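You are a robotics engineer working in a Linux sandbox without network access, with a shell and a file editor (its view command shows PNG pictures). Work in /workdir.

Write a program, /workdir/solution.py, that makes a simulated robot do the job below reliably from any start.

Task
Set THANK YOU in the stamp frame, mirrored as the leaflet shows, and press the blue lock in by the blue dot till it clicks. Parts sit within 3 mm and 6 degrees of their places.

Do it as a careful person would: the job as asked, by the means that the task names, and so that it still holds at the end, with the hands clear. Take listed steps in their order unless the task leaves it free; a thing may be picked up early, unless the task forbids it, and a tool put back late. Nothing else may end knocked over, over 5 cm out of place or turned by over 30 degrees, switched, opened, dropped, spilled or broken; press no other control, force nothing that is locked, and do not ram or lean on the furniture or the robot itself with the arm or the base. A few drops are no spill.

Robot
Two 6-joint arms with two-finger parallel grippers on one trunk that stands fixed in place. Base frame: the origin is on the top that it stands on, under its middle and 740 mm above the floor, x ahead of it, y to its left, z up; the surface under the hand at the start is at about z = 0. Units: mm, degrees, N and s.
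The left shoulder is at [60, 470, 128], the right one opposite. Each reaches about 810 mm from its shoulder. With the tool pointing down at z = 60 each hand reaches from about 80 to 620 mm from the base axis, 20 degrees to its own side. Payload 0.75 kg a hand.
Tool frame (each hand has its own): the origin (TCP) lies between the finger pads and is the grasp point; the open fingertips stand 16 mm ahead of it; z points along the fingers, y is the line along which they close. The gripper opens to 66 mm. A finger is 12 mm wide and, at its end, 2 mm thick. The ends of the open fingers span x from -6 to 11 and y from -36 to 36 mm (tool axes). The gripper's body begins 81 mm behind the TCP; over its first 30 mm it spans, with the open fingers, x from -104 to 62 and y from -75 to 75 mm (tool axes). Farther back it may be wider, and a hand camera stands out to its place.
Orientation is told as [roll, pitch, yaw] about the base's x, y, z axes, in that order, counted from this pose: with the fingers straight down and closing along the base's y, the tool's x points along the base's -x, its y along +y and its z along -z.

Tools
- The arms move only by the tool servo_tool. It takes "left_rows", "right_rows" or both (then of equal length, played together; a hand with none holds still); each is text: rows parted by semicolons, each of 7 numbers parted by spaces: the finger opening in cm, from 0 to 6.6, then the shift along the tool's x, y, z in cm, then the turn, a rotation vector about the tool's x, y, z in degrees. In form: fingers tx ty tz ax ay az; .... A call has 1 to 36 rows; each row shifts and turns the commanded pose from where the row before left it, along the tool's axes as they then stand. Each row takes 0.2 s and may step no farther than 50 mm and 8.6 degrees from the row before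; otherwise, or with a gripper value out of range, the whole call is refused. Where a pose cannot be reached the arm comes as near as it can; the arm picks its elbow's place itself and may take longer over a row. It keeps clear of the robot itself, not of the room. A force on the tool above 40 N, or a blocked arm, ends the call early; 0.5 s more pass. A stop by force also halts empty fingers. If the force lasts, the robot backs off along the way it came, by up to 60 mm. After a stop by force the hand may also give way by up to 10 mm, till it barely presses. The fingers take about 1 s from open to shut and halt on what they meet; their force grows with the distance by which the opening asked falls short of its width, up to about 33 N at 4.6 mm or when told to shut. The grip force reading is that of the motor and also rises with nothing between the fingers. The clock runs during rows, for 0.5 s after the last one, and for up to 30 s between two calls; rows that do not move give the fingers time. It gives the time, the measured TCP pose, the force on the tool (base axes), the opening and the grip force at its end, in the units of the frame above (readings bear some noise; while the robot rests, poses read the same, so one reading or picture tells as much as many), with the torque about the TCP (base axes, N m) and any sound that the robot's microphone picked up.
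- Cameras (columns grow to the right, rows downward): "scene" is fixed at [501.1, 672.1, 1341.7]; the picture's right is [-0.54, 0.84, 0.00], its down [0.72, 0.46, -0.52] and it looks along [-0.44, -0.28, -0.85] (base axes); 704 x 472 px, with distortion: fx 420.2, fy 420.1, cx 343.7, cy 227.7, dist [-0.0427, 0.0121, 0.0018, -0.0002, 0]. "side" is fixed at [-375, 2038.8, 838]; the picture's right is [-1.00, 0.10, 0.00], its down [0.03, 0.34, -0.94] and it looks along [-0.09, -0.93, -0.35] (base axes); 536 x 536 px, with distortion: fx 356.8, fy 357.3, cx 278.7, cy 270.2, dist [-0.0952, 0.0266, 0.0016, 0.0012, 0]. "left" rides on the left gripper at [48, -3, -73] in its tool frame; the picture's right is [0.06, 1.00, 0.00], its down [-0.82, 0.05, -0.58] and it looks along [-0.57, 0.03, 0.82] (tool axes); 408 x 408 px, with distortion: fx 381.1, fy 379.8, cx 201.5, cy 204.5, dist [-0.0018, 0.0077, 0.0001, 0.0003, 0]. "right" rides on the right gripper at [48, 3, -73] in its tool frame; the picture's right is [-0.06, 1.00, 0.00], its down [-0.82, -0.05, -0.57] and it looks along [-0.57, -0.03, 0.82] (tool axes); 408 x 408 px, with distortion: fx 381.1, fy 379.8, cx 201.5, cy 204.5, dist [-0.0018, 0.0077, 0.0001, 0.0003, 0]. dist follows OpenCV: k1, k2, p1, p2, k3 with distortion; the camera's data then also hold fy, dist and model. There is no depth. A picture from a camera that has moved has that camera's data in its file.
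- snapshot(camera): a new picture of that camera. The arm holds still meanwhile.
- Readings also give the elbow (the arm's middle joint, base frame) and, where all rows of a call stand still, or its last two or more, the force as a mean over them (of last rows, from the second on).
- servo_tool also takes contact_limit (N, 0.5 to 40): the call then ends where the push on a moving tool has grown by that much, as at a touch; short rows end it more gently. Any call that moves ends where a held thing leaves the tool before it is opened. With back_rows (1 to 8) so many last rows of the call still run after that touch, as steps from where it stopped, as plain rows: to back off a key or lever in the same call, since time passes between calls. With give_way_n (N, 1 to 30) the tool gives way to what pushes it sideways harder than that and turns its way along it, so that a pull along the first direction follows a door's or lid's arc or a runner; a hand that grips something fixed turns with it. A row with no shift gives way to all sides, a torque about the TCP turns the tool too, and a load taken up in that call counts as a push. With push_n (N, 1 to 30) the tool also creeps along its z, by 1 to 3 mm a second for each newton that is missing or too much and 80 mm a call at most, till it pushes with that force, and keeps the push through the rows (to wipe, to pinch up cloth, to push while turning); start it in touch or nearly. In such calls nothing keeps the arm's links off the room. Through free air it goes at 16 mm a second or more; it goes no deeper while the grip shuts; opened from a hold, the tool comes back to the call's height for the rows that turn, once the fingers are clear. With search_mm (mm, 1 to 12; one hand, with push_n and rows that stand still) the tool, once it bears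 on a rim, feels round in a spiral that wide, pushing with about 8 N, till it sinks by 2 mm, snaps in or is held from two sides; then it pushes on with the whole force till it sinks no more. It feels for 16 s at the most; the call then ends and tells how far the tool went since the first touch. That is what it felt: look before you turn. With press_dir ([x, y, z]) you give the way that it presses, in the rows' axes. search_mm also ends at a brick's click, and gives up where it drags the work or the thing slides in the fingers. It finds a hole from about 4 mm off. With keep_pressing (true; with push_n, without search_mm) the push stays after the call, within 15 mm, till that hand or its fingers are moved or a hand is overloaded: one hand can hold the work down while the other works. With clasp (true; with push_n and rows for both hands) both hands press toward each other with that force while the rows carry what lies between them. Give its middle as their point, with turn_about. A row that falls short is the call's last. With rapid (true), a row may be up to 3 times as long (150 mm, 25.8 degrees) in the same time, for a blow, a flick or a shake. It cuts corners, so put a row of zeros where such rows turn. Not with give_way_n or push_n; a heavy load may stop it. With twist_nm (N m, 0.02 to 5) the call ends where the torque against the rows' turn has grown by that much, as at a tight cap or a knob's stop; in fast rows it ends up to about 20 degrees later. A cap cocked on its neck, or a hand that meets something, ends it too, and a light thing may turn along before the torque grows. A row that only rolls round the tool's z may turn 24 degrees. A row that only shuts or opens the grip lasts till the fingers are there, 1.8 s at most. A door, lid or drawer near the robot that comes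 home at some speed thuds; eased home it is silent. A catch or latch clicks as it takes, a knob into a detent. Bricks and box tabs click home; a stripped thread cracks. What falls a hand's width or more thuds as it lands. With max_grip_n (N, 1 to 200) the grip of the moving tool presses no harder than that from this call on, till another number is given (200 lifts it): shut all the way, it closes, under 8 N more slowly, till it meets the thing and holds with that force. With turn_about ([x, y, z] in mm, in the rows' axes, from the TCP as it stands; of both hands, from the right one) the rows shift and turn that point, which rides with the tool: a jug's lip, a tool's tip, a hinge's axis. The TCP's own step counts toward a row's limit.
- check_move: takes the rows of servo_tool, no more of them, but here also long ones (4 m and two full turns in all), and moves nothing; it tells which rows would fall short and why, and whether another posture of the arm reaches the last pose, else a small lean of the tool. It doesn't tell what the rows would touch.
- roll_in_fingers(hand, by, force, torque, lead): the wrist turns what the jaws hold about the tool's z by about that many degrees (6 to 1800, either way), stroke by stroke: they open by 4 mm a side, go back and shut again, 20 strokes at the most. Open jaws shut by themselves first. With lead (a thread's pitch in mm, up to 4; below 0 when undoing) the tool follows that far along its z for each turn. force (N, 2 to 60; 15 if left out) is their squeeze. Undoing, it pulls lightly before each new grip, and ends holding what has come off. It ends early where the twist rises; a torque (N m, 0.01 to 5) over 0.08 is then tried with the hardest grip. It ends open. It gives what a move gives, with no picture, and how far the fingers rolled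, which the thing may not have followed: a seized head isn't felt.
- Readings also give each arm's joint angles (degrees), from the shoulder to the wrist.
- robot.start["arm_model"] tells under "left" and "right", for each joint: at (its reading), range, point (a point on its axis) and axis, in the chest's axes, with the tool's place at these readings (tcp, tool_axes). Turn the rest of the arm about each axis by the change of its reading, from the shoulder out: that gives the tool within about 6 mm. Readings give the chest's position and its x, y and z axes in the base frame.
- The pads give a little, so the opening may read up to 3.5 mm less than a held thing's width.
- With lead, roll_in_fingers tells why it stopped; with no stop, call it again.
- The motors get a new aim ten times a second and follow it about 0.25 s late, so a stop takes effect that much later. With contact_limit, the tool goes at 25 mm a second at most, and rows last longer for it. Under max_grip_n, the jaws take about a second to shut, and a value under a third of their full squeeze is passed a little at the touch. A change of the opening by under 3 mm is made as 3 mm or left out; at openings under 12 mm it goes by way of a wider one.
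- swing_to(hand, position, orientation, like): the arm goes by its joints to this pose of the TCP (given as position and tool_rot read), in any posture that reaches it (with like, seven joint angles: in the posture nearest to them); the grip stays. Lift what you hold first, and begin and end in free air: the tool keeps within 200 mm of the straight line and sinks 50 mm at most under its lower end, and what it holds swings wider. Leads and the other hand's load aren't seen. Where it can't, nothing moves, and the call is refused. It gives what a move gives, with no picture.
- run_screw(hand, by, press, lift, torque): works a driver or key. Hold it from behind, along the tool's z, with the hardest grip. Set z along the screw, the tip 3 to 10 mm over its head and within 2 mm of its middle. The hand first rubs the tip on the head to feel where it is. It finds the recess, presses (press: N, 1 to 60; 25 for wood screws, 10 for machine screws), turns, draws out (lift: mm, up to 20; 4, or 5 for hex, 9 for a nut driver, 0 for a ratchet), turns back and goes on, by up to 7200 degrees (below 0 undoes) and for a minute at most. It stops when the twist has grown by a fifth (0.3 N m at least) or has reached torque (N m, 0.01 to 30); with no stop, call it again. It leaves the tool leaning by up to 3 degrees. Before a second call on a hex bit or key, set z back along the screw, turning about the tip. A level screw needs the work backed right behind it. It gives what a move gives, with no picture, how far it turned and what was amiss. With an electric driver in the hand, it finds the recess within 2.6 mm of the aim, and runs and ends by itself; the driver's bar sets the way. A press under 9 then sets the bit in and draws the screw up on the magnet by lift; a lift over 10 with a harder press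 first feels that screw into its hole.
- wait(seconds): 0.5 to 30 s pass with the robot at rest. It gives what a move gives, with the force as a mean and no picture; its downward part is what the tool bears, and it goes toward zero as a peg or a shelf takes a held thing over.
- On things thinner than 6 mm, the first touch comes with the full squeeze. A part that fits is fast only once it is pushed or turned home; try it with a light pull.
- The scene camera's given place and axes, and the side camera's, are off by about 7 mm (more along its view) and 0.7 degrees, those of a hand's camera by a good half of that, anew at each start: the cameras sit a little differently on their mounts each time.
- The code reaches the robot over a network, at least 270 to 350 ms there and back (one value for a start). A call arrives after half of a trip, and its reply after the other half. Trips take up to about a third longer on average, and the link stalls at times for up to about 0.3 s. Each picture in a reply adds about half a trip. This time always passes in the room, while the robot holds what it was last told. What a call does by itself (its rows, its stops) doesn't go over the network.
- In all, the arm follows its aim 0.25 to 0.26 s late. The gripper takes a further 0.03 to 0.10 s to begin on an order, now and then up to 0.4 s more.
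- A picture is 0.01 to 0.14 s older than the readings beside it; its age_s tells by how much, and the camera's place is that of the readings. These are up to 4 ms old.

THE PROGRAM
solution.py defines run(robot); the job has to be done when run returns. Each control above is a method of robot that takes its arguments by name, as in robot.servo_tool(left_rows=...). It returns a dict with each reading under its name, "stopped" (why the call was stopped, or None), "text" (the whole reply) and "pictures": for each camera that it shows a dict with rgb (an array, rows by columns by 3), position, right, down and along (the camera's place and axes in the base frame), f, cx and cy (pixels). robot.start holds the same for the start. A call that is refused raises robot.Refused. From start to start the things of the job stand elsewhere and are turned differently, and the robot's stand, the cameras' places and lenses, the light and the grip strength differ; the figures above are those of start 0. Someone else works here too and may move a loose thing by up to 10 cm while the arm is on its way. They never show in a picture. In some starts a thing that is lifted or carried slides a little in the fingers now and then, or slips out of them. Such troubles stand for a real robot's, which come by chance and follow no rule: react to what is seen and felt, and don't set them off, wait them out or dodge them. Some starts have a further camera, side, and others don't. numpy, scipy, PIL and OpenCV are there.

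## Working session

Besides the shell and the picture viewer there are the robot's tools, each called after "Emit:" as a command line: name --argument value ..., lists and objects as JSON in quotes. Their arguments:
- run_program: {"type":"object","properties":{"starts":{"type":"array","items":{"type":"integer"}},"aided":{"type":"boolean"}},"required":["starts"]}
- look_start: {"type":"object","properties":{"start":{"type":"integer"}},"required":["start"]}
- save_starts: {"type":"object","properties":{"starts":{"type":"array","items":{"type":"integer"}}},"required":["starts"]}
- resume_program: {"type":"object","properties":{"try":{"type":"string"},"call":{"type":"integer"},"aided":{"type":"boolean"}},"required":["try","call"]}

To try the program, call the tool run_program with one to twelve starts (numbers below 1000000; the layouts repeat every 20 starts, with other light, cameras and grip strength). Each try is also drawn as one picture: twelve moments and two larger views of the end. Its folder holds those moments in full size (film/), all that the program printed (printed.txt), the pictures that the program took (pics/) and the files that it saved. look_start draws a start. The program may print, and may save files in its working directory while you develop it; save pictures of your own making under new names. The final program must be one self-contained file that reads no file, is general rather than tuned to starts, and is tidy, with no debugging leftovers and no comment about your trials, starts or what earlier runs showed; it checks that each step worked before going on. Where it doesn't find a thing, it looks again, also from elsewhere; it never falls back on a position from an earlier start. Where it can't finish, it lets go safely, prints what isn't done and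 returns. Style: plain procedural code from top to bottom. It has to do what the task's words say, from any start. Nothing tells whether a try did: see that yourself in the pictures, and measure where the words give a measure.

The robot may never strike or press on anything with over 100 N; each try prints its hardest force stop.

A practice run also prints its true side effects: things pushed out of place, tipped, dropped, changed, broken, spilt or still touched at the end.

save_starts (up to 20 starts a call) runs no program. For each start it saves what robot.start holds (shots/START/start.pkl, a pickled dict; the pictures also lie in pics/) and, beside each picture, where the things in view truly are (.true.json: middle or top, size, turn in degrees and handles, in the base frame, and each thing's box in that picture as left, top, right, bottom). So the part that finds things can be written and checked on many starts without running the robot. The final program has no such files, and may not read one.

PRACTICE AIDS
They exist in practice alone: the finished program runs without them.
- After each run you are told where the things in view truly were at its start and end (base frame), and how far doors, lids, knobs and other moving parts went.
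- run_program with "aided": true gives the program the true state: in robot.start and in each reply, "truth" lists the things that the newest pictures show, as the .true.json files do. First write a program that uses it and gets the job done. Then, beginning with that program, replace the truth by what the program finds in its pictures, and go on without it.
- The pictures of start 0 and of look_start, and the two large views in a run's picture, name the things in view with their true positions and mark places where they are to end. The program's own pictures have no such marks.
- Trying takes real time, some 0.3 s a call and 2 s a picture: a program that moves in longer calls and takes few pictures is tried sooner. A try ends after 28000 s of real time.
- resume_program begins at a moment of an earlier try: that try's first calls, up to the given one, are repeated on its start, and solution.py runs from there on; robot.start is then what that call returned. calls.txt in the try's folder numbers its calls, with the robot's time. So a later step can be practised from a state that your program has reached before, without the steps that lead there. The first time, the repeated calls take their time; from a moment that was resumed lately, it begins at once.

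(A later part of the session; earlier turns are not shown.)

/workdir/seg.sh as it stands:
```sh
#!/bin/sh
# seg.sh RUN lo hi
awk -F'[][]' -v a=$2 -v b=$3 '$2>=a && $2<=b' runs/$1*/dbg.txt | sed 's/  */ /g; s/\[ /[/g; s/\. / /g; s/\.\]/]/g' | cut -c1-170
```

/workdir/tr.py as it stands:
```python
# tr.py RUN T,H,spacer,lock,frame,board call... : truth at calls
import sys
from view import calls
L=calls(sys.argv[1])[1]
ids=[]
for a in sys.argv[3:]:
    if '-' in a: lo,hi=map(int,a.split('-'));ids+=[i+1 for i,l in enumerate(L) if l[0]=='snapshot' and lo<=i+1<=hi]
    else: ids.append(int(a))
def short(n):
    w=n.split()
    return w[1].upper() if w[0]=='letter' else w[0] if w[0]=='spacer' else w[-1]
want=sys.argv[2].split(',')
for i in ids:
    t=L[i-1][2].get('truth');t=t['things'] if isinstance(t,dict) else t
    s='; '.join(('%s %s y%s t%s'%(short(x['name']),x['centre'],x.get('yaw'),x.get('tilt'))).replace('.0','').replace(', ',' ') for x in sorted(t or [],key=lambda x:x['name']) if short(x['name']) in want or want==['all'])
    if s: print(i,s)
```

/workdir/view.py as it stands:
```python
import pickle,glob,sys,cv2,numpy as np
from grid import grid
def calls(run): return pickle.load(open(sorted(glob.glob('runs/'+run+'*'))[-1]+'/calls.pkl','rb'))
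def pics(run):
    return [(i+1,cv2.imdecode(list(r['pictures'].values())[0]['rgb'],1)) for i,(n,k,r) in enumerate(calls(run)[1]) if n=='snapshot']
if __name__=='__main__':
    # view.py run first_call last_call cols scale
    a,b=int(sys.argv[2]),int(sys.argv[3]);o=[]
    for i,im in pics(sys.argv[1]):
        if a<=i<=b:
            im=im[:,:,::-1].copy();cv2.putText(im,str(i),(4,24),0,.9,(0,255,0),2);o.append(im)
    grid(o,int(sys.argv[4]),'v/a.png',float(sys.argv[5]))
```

View /workdir/v/a.png

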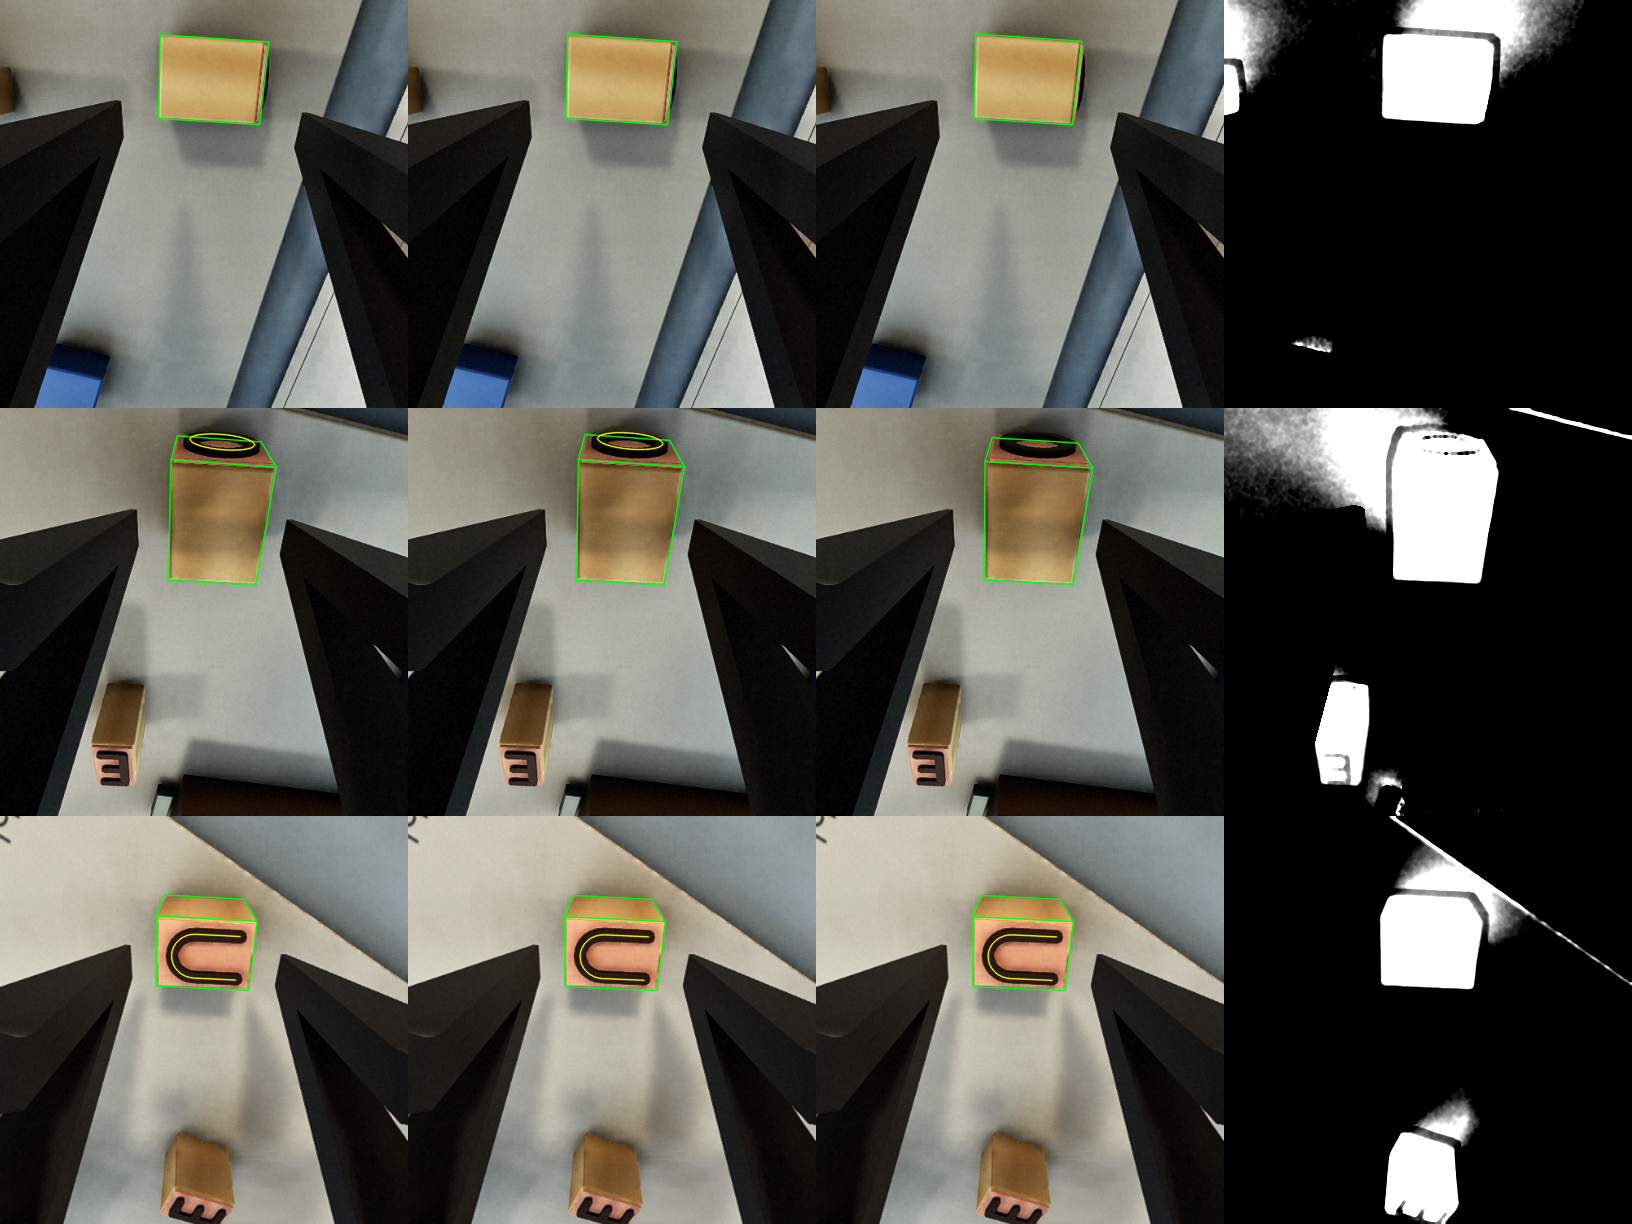

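```bash
cd /workdir; ./seg.sh 015_start48 84 127 | grep -v "travel\|glide"; ./seg.sh 015_start48 174 186; python tr.py 015_start48 N 170-190; python rep.py 015_start48 86 88 106 174-186
```

```text
[84] RELEASED count 1 
[84] WORK H 0 H[423.7 -132.3 28.3] ln0 s0.77 t=194
[84] grasp unread[296.1 -33.2 37.6] ln0 s0.57 left ax2 tilt 8 c4.9 dinf s18.3 off [8 4]
[86] PICK FAILED
[86] WORK H 1 H[423.7 -132.3 28.3] ln0 s0.77 t=200
[86] grasp unread[275.7 -35.6 42.6] ln35 s0.69 NONE
[86] PICK FAILED
[86] WORK H 2 H[423.7 -132.3 28.3] ln0 s0.77 t=200
[86] grasp unread[275.7 -35.6 42.6] ln35 s0.69 NONE
[86] PICK FAILED
[86] WORK H 3 H[423.7 -132.3 28.3] ln0 s0.77 t=200
[86] grasp H[423.7 -132.3 28.3] ln0 s0.77 right ax1 tilt 0 c2.2 d2.6 s6.0 off [2.5 10 ]
[89] grasp H[424.7 -134.1 27.5] ln0 s0.78 right ax1 tilt 0 c1.2 d2.6 s6.0 off [2.5 10 ]
[91] grasp H[424.7 -134 27.4] ln0 s0.74 right ax1 tilt 0 c1.2 d2.6 s6.0 off [2.5 10 ]
[93] fingers 0 -> 26.7
[95] grip 0.81 change [0.1 -0 -0.2 0 0.2 0 ] at [2 -0 8.6] w 26.7
[97] grip 0.79 change [-0 -0 -0.3 0.1 -0.2 0.1] at [2 -0.1 8.4] w 26.7
[99] grip 0.72 change [0 0.1 -0.1 0 0.2 0.1] at [2.1 0 8.2] w 26.7
[99] frame True [1.7 0.8 0.1 -0.3]
[101] grip 0.83 change [-0.1 -0 0.1 -0 -0 0 ] at [2 -0 8.4] w 26.7
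[101] PUT [349 -28 28] turns 0.0
[104] fingers 41 -> 40.9
[106] RELEASED count 1 
[106] WORK H 4 H[348.8 -28.2 28.3] ln0 s0.80 t=243
[106] grasp H[348.8 -28.2 28.3] ln0 s0.80 right ax1 tilt 0 c1.2 d2.4 s6.0 off [2.5 10 ]
[108] grasp H[348.9 -28.3 28.3] ln0 s0.81 right ax1 tilt 0 c1.2 d2.5 s6.0 off [2.5 10 ]
[110] grasp H[349 -28.1 27.6] ln0 s0.78 right ax1 tilt 0 c1.2 d2.5 s6.0 off [2.5 10 ]
[112] fingers 0 -> 26.7
[114] grip 0.83 change [-0.2 -0 -0.3 0.1 0.1 -0 ] at [3.3 -0 9.2] w 26.7
[116] grip 0.72 change [0.1 0 -0.3 0.1 0 0 ] at [3.4 -0 8.9] w 26.7
[118] grip 0.83 change [-0 -0 0.1 0 -0.1 -0 ] at [3.4 -0 9 ] w 26.7
[120] grip 0.71 change [0.1 0 -0.2 0 0 0 ] at [3.5 -0 8.8] w 26.7
[122] grip 0.84 change [-0.1 -0 0.1 0 -0 0 ] at [3.4 -0 8.9] w 26.7
[122] PUT [349 -28 28] turns 0.0
[125] fingers 41 -> 40.9
[127] RELEASED count 1 
[127] WORK H 5 H[348.2 -27.7 28 ] ln0 s0.81 t=277
[127] grasp H[348.2 -27.7 28 ] ln0 s0.81 right ax1 tilt 0 c1.2 d2.6 s6.0 off [2.5 10 ]
[174] frame True [-0.1 1.8 0.2 0.1]
[174] RELEASED count 3 
[174] WORK N 0 N[298.3 293.2 28.5] ln0 s0.82 t=362
[174] grasp unread[296.9 0.8 37.5] ln0 s0.65 left ax0 tilt 15 c1.3 dinf s18.1 off [-2.5 6 ]
[175] travel left [-59 24 82 -12 61 33] err [0 -0.3 0.1 -0.4 -0 0.1] tcp [292 16 102]
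[176] grasp unread[296.9 0.8 37.5] ln0 s0.65 left ax0 tilt 15 c0.7 dinf s18.1 off [-2.5 6 ]
[177] glide [297 9 59] miss [-1.5 2.3 -2.3 0.4 0.3 -0.3] F [-4 10 1]
[178] grasp unread[296.9 0.8 37.5] ln0 s0.65 left ax0 tilt 15 c0.7 dinf s18.1 off [-2.5 6 ]
[179] glide [297 5 43] miss [-0.7 1.6 -0.1 0.6 -0.1 -0 ] F [2 -1 5]
[180] fingers 0 -> 0.0
[181] fingers 34 -> 33.9
[182] glide [290 11 71] miss [3.5 2.2 1.2 0.3 -0.4 0.2] F [-2 2 -10]
[183] RELEASED count 3 
[183] PICK FAILED
[183] WORK N 1 N[298.3 293.2 28.5] ln0 s0.82 t=378
[183] grasp unread[276 -7.7 32.2] ln0 s0.52 left ax2 tilt 0 c3.5 dinf s18.1 off [0 0]
[184] travel left [-65 37 61 -3 82 24] err [-0 -0 -0.1 0.1 0.1 -0.3] tcp [271 -11 90]
[185] frame True [-0.3 1.3 -0.1 -0.1]
[185] grasp unread[276 -7.7 32.2] ln0 s0.52 NONE
[185] PICK FAILED
[185] WORK N 2 N[298.3 293.2 28.5] ln0 s0.82 t=382
[185] grasp unread[276 -7.7 32.2] ln0 s0.52 NONE
[185] PICK FAILED
[185] WORK N 3 N[298.3 293.2 28.5] ln0 s0.82 t=382
[185] grasp N[298.3 293.2 28.5] ln0 s0.82 left ax1 tilt 7 c0.4 d0.3 s6.0 off [-2.5 6 ]
[186] travel left [-35 1 117 -4 70 -7] err [0 -0.2 -0 -0.4 0.2 0.3] tcp [299 284 92]
171 N [296 279 29] y-28 t0
174 N [296 279 29] y-28 t0
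176 N [296 279 29] y-28 t0
178 N [296 279 29] y-28 t0
183 N [296 279 29] y-28 t0
185 N [296 279 29] y-28 t0
187 N [296 279 29] y-28 t0
189 N [296 279 29] y-28 t0Traceback (most recent call last):
  File "/workdir/rep.py", line 27, in <module>
    w,v,r=state(sys.argv[1],i);rerun(w,v);o.append(picture(w,v,i))
          ~~~~~^^^^^^^^^^^^^^^
  File "/workdir/rep.py", line 6, in state
    S,L=CACHE[d];w=pickle.loads(S[i-1]);r=L[i-1][2];h,p=shot(r);arm=w.arms[h=='right'];v=make_view(arm,p,arm.width);read_colours(v);v.rgb=p['rgb'];return w,v,r
                                ~^^^^^
KeyError: 87
```

View /workdir/v/a.png

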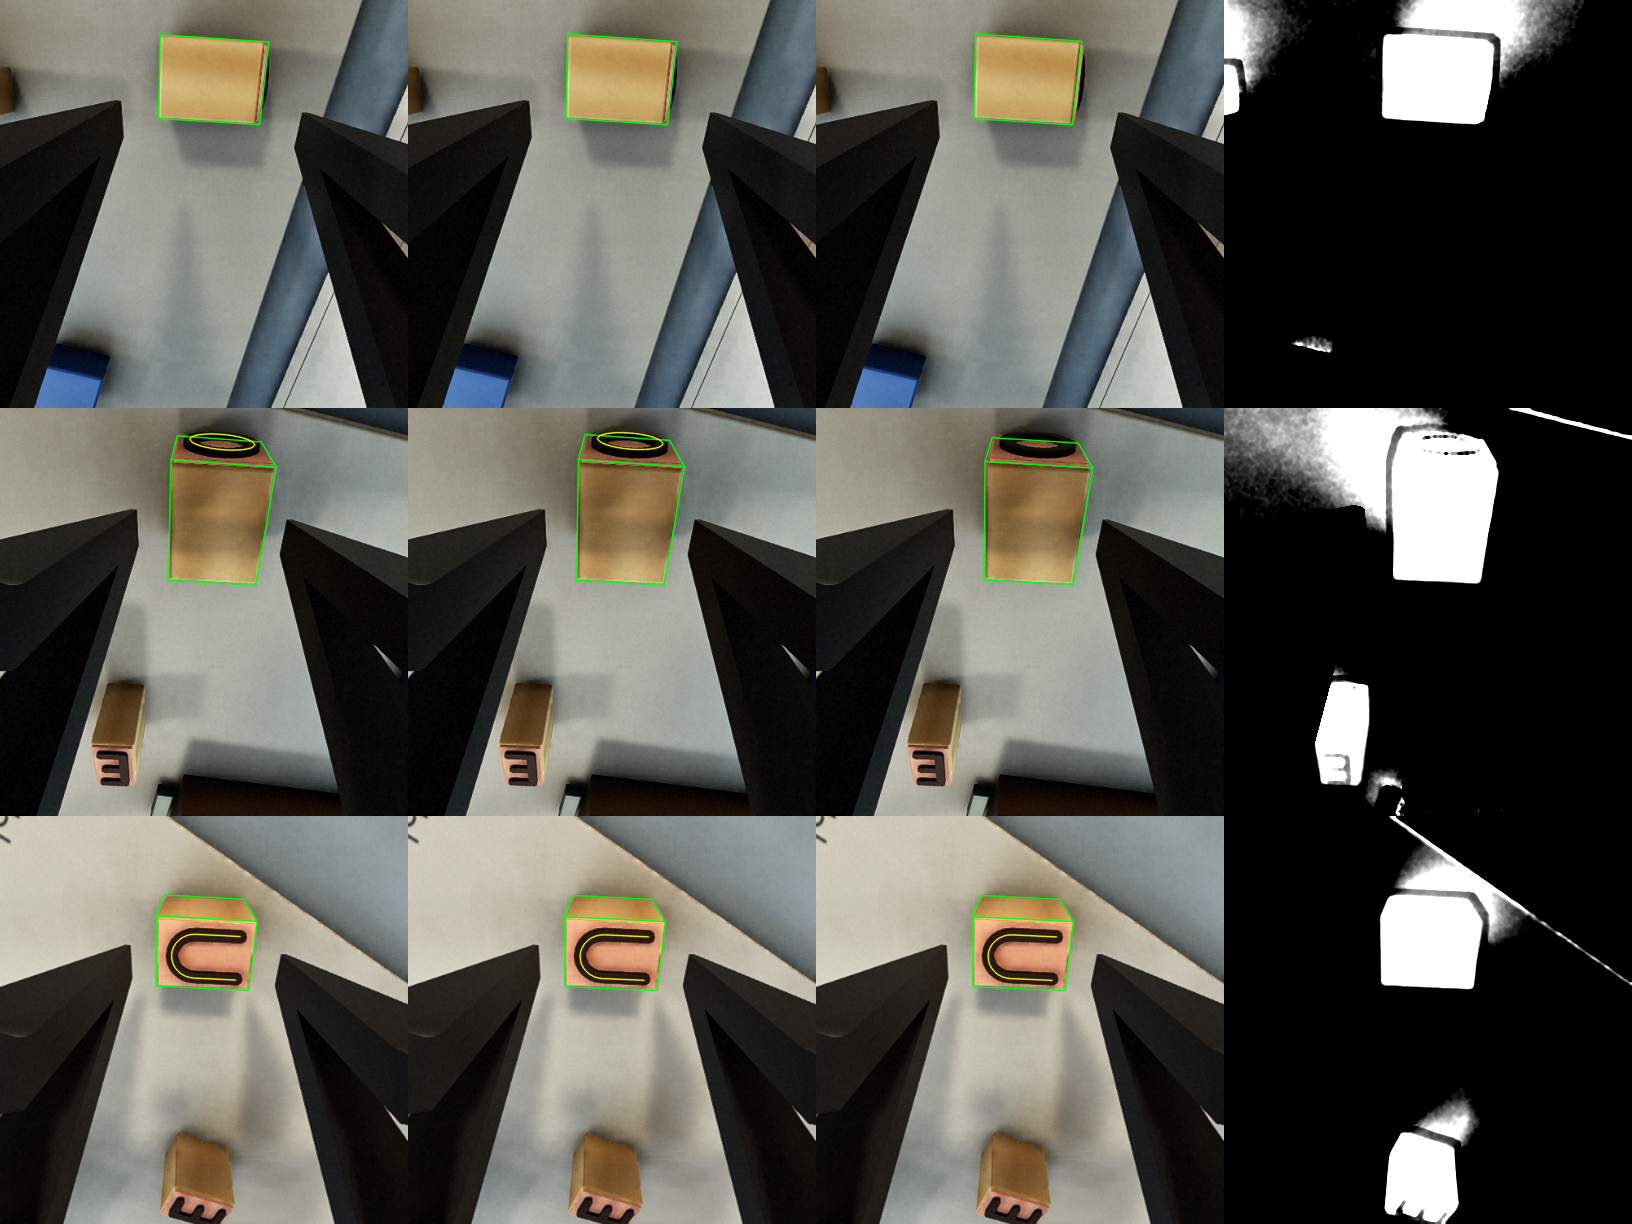

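```bash
cd /workdir; ./seg.sh 015_start48 235 284 | grep -v "travel\|glide"; python tr.py 015_start48 K,spacer,N,frame 238-284; python rep.py 015_start48 84 86 174 176 238-272
```

```text
[238] grip 0.91 change [-0.1 -0 0.2 0 -0 -0 ] at [-0.7 0 4.5] w 26.7
[238] line_up [-7.9 -0.4 17.1 -0.4 -0.1 0 ]
[239] ENTER True
[241] grip 0.79 change [0.7 0 5.5 0.1 12.2 -0.1] at [-0 0 10.1] w 26.7
[241] line_up None
[242] fingers 41 -> 40.9
[244] frame True [0.2 1.3 0.7 -0 ]
[244] RELEASED count 5 
[244] WORK spacer 1 spacer[286.5 26.7 32.3] ln12 s0.44 t=503
[244] grasp spacer[286.5 26.7 32.3] ln12 s0.44 left ax1 tilt 3 c3.7 d0.1 s6.1 off [2.5 8 ]
[246] grasp spacer[286.5 26.7 32.3] ln12 s0.44 left ax1 tilt 3 c3.7 d0.1 s6.1 off [2.5 8 ]
[248] grasp spacer[286.5 26.7 32.3] ln12 s0.44 left ax1 tilt 3 c3.6 d0.1 s6.1 off [2.5 8 ]
[250] fingers 0 -> 27.0
[252] grip 0.83 change [-3.9 0 -5.1 -0 9.8 0 ] at [-2.4 0 2.1] w 27.0
[254] grip 0.76 change [2.8 0 0.9 0 -20.3 -0 ] at [0.3 0 3 ] w 27.0
[256] grip 0.82 change [-2 0 -2 0 18.1 -0 ] at [-1.7 0 1.1] w 27.0
[258] grip 0.75 change [2.5 -0 1.4 -0 -18.4 -0 ] at [0.7 0 2.4] w 27.0
[260] grip 0.78 change [0 -0 0.2 0 0.1 -0 ] at [0.7 0 2.6] w 27.0
[260] frame True [-0.2 2.1 0.2 0.2]
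[262] grip 0.79 change [-0.1 -0 0.1 0 0 -0 ] at [0.7 0 2.7] w 27.0
[262] line_up [-8.4 -0.7 17.7 -0.3 0.2 0.2]
[263] ENTER True
[265] grip 0.83 change [0 -0 0 0 -0.1 -0 ] at [0.7 0 2.8] w 27.0
[265] line_up [1.4 -0.2 -0.8 0.2 0.3 0.1]
[266] fingers 41 -> 41.2
[268] RELEASED count 4 
[268] WORK K 1 K[285.9 40.9 40.6] ln0 s0.35 t=555
[268] grasp K[285.9 40.9 40.6] ln0 s0.35 left ax1 tilt 0 c-0.8 d0.1 s6.0 off [-2.5 4 ]
[270] grasp K[285.8 40.7 40.3] ln0 s0.32 left ax1 tilt 0 c-0.9 d0.1 s6.0 off [0 4]
[272] grasp K[285.8 40.3 40.4] ln0 s0.34 left ax1 tilt 0 c-0.9 d0.1 s6.0 off [0 4]
[274] fingers 0 -> 26.7
[276] grip 0.68 change [0.4 0 0.2 0 0.5 0 ] at [1.9 0 3.3] w 26.7
[278] grip 0.68 change [-0.1 0 0.2 0 -0.4 -0 ] at [1.7 0.1 3.5] w 26.7
[278] frame True [0.1 -1.4 0.4 0 ]
[280] grip 0.69 change [0.1 -0.1 -0.1 0.1 1.3 -0.1] at [1.8 -0 3.5] w 26.7
[280] line_up [-7.1 -1.6 27.7 0.1 0.8 -0.1]
[282] grip 0.66 change [0.4 0 -0.4 0.1 3.8 -0.1] at [2.3 -0 3.1] w 26.7
[282] line_up [-4.7 -1.2 27.2 -0.1 2.8 -0.1]
[284] grip 0.63 change [0.1 0 -0.1 0 0.1 -0 ] at [2.4 0 3 ] w 26.7
[284] line_up [-7 -1.1 28 -0.1 -0.9 0.1]
238 K [284 9 41] y-89 t0; N [284 -11 41] y91 t0; spacer [283 32 55] y-89 t1; frame [283 16 25] y-89 t0
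241 K [284 8 42] y-89 t1; N [284 -12 42] y91 t0; spacer [283 24 38] y-89 t1; frame [283 16 25] y-89 t0
244 K [283 9 41] y-89 t0; N [283 -12 41] y91 t0; spacer [283 25 38] y-89 t0; frame [283 16 25] y-89 t0
246 K [283 9 41] y-89 t0; N [283 -12 41] y91 t0; spacer [283 25 38] y-89 t0; frame [283 16 25] y-89 t0
248 K [283 9 41] y-89 t0; N [283 -12 41] y91 t0; spacer [283 25 38] y-89 t0; frame [283 16 25] y-89 t0
252 K [283 9 96] y-89 t0; N [283 -12 41] y91 t0; spacer [283 25 92] y-89 t0; frame [283 16 25] y-89 t0
254 K [468 244 89] y59 t22; N [283 -12 41] y91 t0; spacer [462 233 80] y60 t22; frame [283 16 25] y-89 t0
256 K [282 16 88] y-89 t2; N [283 -12 41] y91 t0; spacer [282 31 84] y-89 t2; frame [283 16 25] y-89 t0
258 K [470 244 88] y59 t20; N [283 -12 41] y91 t0; spacer [463 232 79] y60 t20; frame [283 16 25] y-89 t0
260 K [281 44 88] y90 t2; N [283 -12 41] y91 t0; spacer [281 29 84] y91 t2; frame [283 16 25] y-89 t0
262 K [282 47 61] y91 t2; N [283 -12 41] y91 t0; spacer [282 32 57] y91 t2; frame [283 16 25] y-89 t0
265 K [283 38 43] y90 t2; N [283 -12 41] y91 t0; spacer [283 22 38] y91 t2; frame [283 16 25] y-89 t0
268 K [283 38 41] y91 t0; N [283 -12 41] y91 t0; spacer [283 22 38] y91 t0; frame [283 16 25] y-89 t0
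270 K [283 38 41] y91 t0; N [283 -12 41] y91 t0; spacer [283 22 38] y91 t0; frame [283 16 25] y-89 t0
272 K [283 38 41] y91 t0; N [283 -12 41] y91 t0; spacer [283 22 38] y91 t0; frame [283 16 25] y-89 t0
276 K [283 38 89] y91 t0; N [283 -12 41] y91 t0; spacer [283 22 38] y91 t0; frame [283 16 25] y-89 t0
278 K [281 17 86] y-90 t1; N [283 -12 41] y91 t0; spacer [283 22 38] y91 t0; frame [283 16 25] y-89 t0
280 K [281 15 69] y-89 t1; N [283 -12 41] y91 t0; spacer [283 21 38] y91 t1; frame [283 16 25] y-89 t0
282 K [282 13 69] y-89 t3; N [283 -12 41] y91 t0; spacer [283 20 38] y91 t2; frame [283 16 25] y-89 t0
284 K [282 15 69] y-89 t1; N [283 -12 41] y91 t0; spacer [283 20 38] y91 t0; frame [283 16 25] y-89 t0
```

View /workdir/v/a.png

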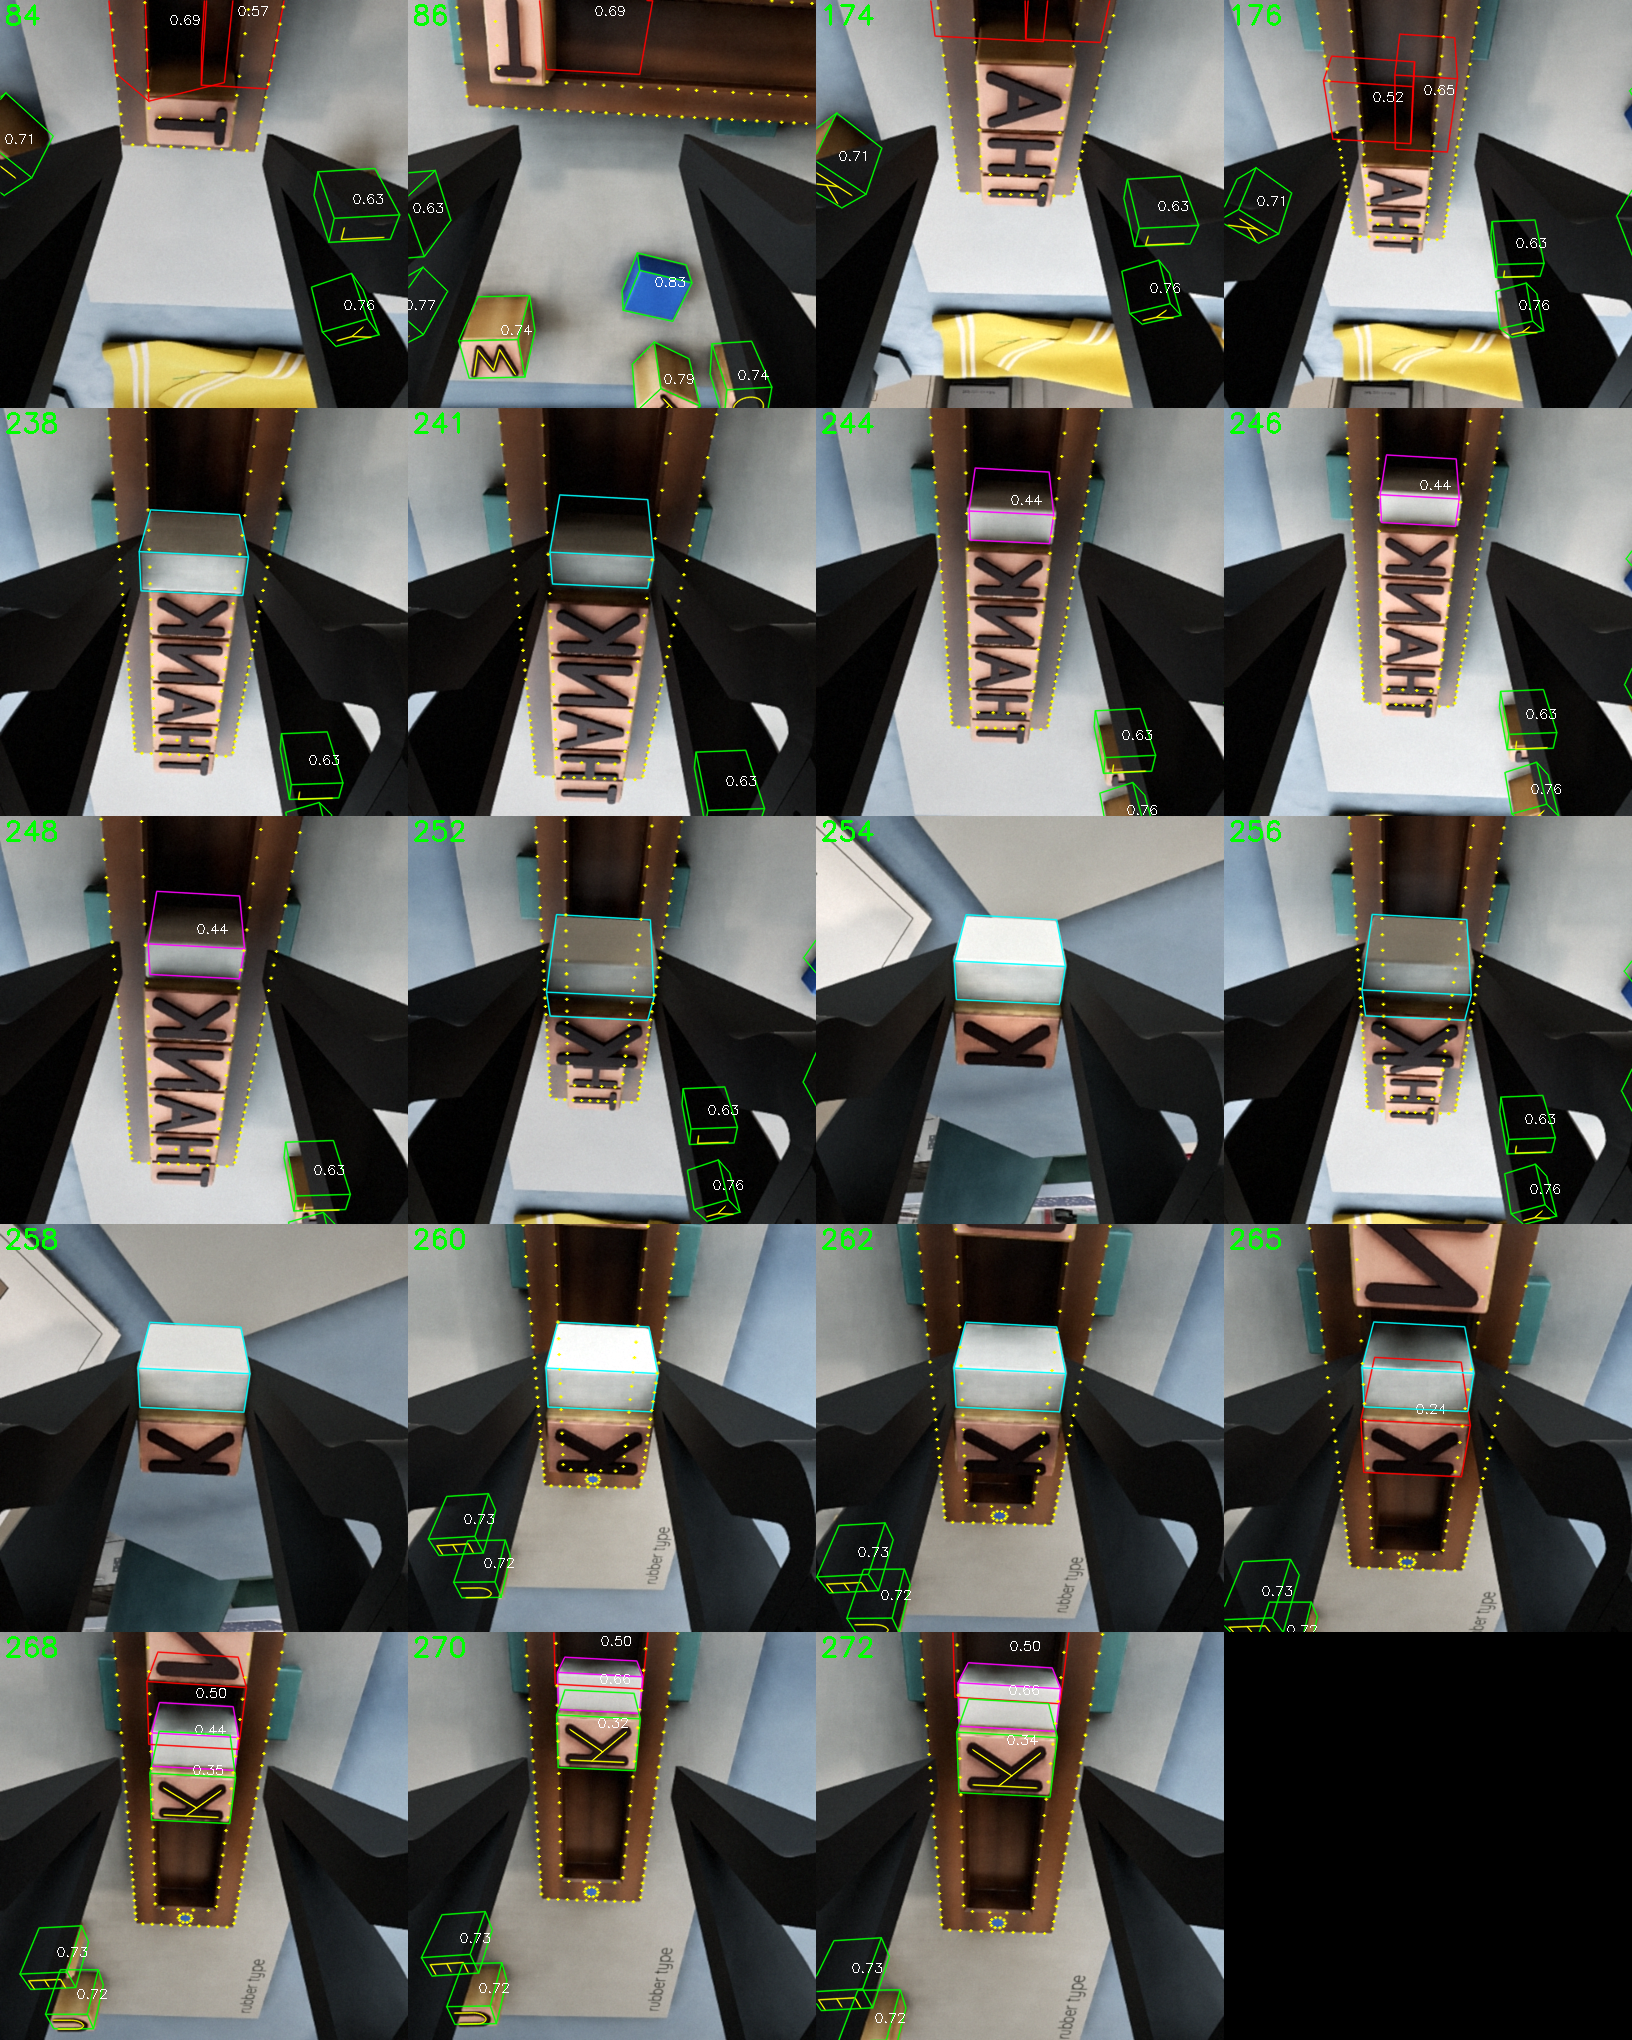

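```bash
cd /workdir; ./seg.sh 015_start43 322 345 | grep -v "travel"; python tr.py 015_start43 lock,U,frame 322-345;  ./seg.sh 015_start43 378 392 | grep -v "travel"; python tr.py 015_start43 lock,U,frame 378-392
```

```text
[322] glide [279 126 63] miss [-1.2 2.2 -1.6 0.2 0.4 -0.1] F [-3 3 5]
[323] glide [279 126 63] miss [-0.4 -0.3 -0.8 -0 -0.3 -0.2] F [-5 10 -1]
[324] grip 0.84 change [-0.2 0.1 -0 0.1 -0.9 -0.2] at [-0.9 -0.1 5.1] w 26.9
[324] line_up [-6.9 -0.4 17.6 0.3 0.9 -0.2]
[325] glide [279 118 63] miss [-1.9 1.6 0.2 0 0.3 -0.1] F [-10 16 0]
[326] glide [279 118 47] miss [-1.3 -0.6 10.6 -1 -0.2 0.2] F [0 5 25]
[327] glide [278 117 66] miss [-1.8 1.2 -0.4 0.3 0.2 -0 ] F [1 2 -11]
[328] glide [279 126 63] miss [-2 1.5 0.6 -0.1 0.1 -0.4] F [7 -13 -4]
[329] glide [279 126 63] miss [-0.4 1.8 0.4 0.1 -0.2 -0 ] F [-8 11 1]
[330] grip 0.84 change [-0.7 0.1 -0.2 -0.1 -3.1 0.1] at [-1.7 -0.1 4.9] w 26.9
[330] line_up [-9.7 -0.6 18.8 0.1 3.2 -0.1]
[331] glide [279 125 63] miss [-1.6 0.8 0.7 0.1 0.3 0.1] F [9 -14 -2]
[332] glide [279 125 63] miss [1 -0.9 1.9 -0.4 -0.5 -0.2] F [-5 5 3]
[333] glide [279 125 63] miss [-0.2 0.3 0.5 -0 0.1 -0.1] F [-6 7 2]
[334] grip 0.85 change [0 0 -0 -0.1 -0.2 0.1] at [-1.6 -0 4.9] w 26.9
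[334] line_up [-7.2 -0.5 19 -0.1 0.2 -0.1]
[335] glide [280 116 63] miss [-0.5 2.3 -0.9 0.2 0.3 0.1] F [-9 15 0]
[336] glide [280 116 48] miss [-1.8 0.8 9.6 -0.5 -0.1 -0.1] F [1 9 27]
[337] glide [278 117 65] miss [-2.3 1.1 -0.6 0.1 0.2 -0.5] F [1 1 -12]
[338] glide [279 126 63] miss [-1.6 1.1 0.6 0.1 -0.1 -0.6] F [8 -13 -2]
[339] glide [279 126 63] miss [-0.4 0.7 -0.1 0.1 -0.1 -0.4] F [-9 11 0]
[340] grip 0.78 change [-0.2 0 -0.1 -0.1 -0.3 0.2] at [-1.9 -0 4.7] w 26.9
[340] line_up [-7.8 -0.4 18.5 0.1 0.4 -0.4]
[341] glide [280 115 63] miss [-0 1.8 0.1 0.2 0.1 0.1] F [-9 15 -1]
[342] glide [280 115 48] miss [-0.9 1.3 9.3 -0.7 -0.1 -0.3] F [1 8 27]
[343] glide [279 116 65] miss [-3.1 0.5 0.6 0.2 0.2 -0.4] F [2 -1 -10]
[343] ENTER False
[344] glide [276 116 90] miss [-2.4 0.4 2.1 -0 0.1 -0.2] F [1 0 -10]
[345] grip 0.67 change [-0.2 0 -0.2 -0.1 -0.6 0.1] at [-2 -0 4.6] w 27.3
324 U [279 101 41] y-90 t0; frame [279 28 25] y-90 t0; lock [278 125 56] y90 t175
330 U [278 101 41] y-90 t0; frame [279 28 25] y-90 t0; lock [278 128 57] y89 t178
334 U [278 101 41] y-90 t0; frame [279 28 25] y-90 t0; lock [278 126 57] y89 t177
340 U [279 101 41] y-90 t0; frame [279 28 25] y-90 t0; lock [278 127 57] y89 t175
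345 U [279 108 41] y-90 t0; frame [279 28 25] y-90 t0; lock [272 118 87] y88 t174
[378] grip 0.84 change [3.8 0.1 -4.2 -0.1 11.6 0.1] at [2.5 0.1 4.7] w 26.9
[378] line_up None
[378] ENTER False
[379] glide [279 129 90] miss [0.7 3.9 1.5 0.4 -0.2 0.1] F [0 -0 -10]
[380] grip 0.72 change [-0.2 0 0.4 -0.1 2.7 0 ] at [2.3 0.2 5.1] w 26.9
[382] grip 0.89 change [0.1 -0.1 4.5 0 -3.3 -0.1] at [2.3 0 9.5] w 26.9
[382] PUT [406 52 26] turns 0.0
[383] glide [407 50 44] miss [0.1 -0.4 4 -0.6 -0.4 -0.5] F [-14 19 -2]
[384] glide [407 50 34] miss [-2.8 3.1 2.2 0.1 0.2 0.1] F [-13 18 4]
[385] fingers 41 -> 40.9
[386] glide [404 54 70] miss [-2.2 2 0.3 0.3 -0 -0 ] F [0 0 -9]
[387] RELEASED count 9 
[387] WORK lock 3 lock[402.9 55.3 27.1] ln0 s0.81 t=826
[387] grasp lock[402.9 55.3 27.1] ln0 s0.81 left ax1 tilt 0 c-0.7 d1.4 s6.0 off [2.5 4 ]
[389] grasp lock[402.9 55.3 27.3] ln0 s0.79 left ax1 tilt 0 c-0.7 d1.4 s6.0 off [2.5 4 ]
[390] glide [404 53 47] miss [-2.7 2.9 -0.3 0.4 0.1 0.2] F [3 -4 6]
[391] grasp lock[402.9 55.4 26.9] ln0 s0.83 left ax1 tilt 0 c-0.7 d1.4 s6.0 off [2.5 4 ]
[392] glide [404 53 31] miss [-3.9 2.4 -2.1 0.4 0.6 -0.2] F [1 -2 6]
378 U [279 108 41] y-90 t2; frame [279 28 25] y-90 t0; lock [278 127 71] y89 t166
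380 U [279 108 41] y-90 t0; frame [279 28 25] y-90 t0; lock [279 130 87] y89 t165
382 U [279 108 41] y-90 t0; frame [279 28 25] y-90 t0; lock [402 53 79] y-60 t177
387 U [279 108 41] y-90 t0; frame [279 28 25] y-90 t0; lock [401 55 27] y-61 t180
389 U [279 108 41] y-90 t0; frame [279 28 25] y-90 t0; lock [401 55 27] y-61 t180
391 U [279 108 41] y-90 t0; frame [279 28 25] y-90 t0; lock [401 55 27] y-61 t180
```

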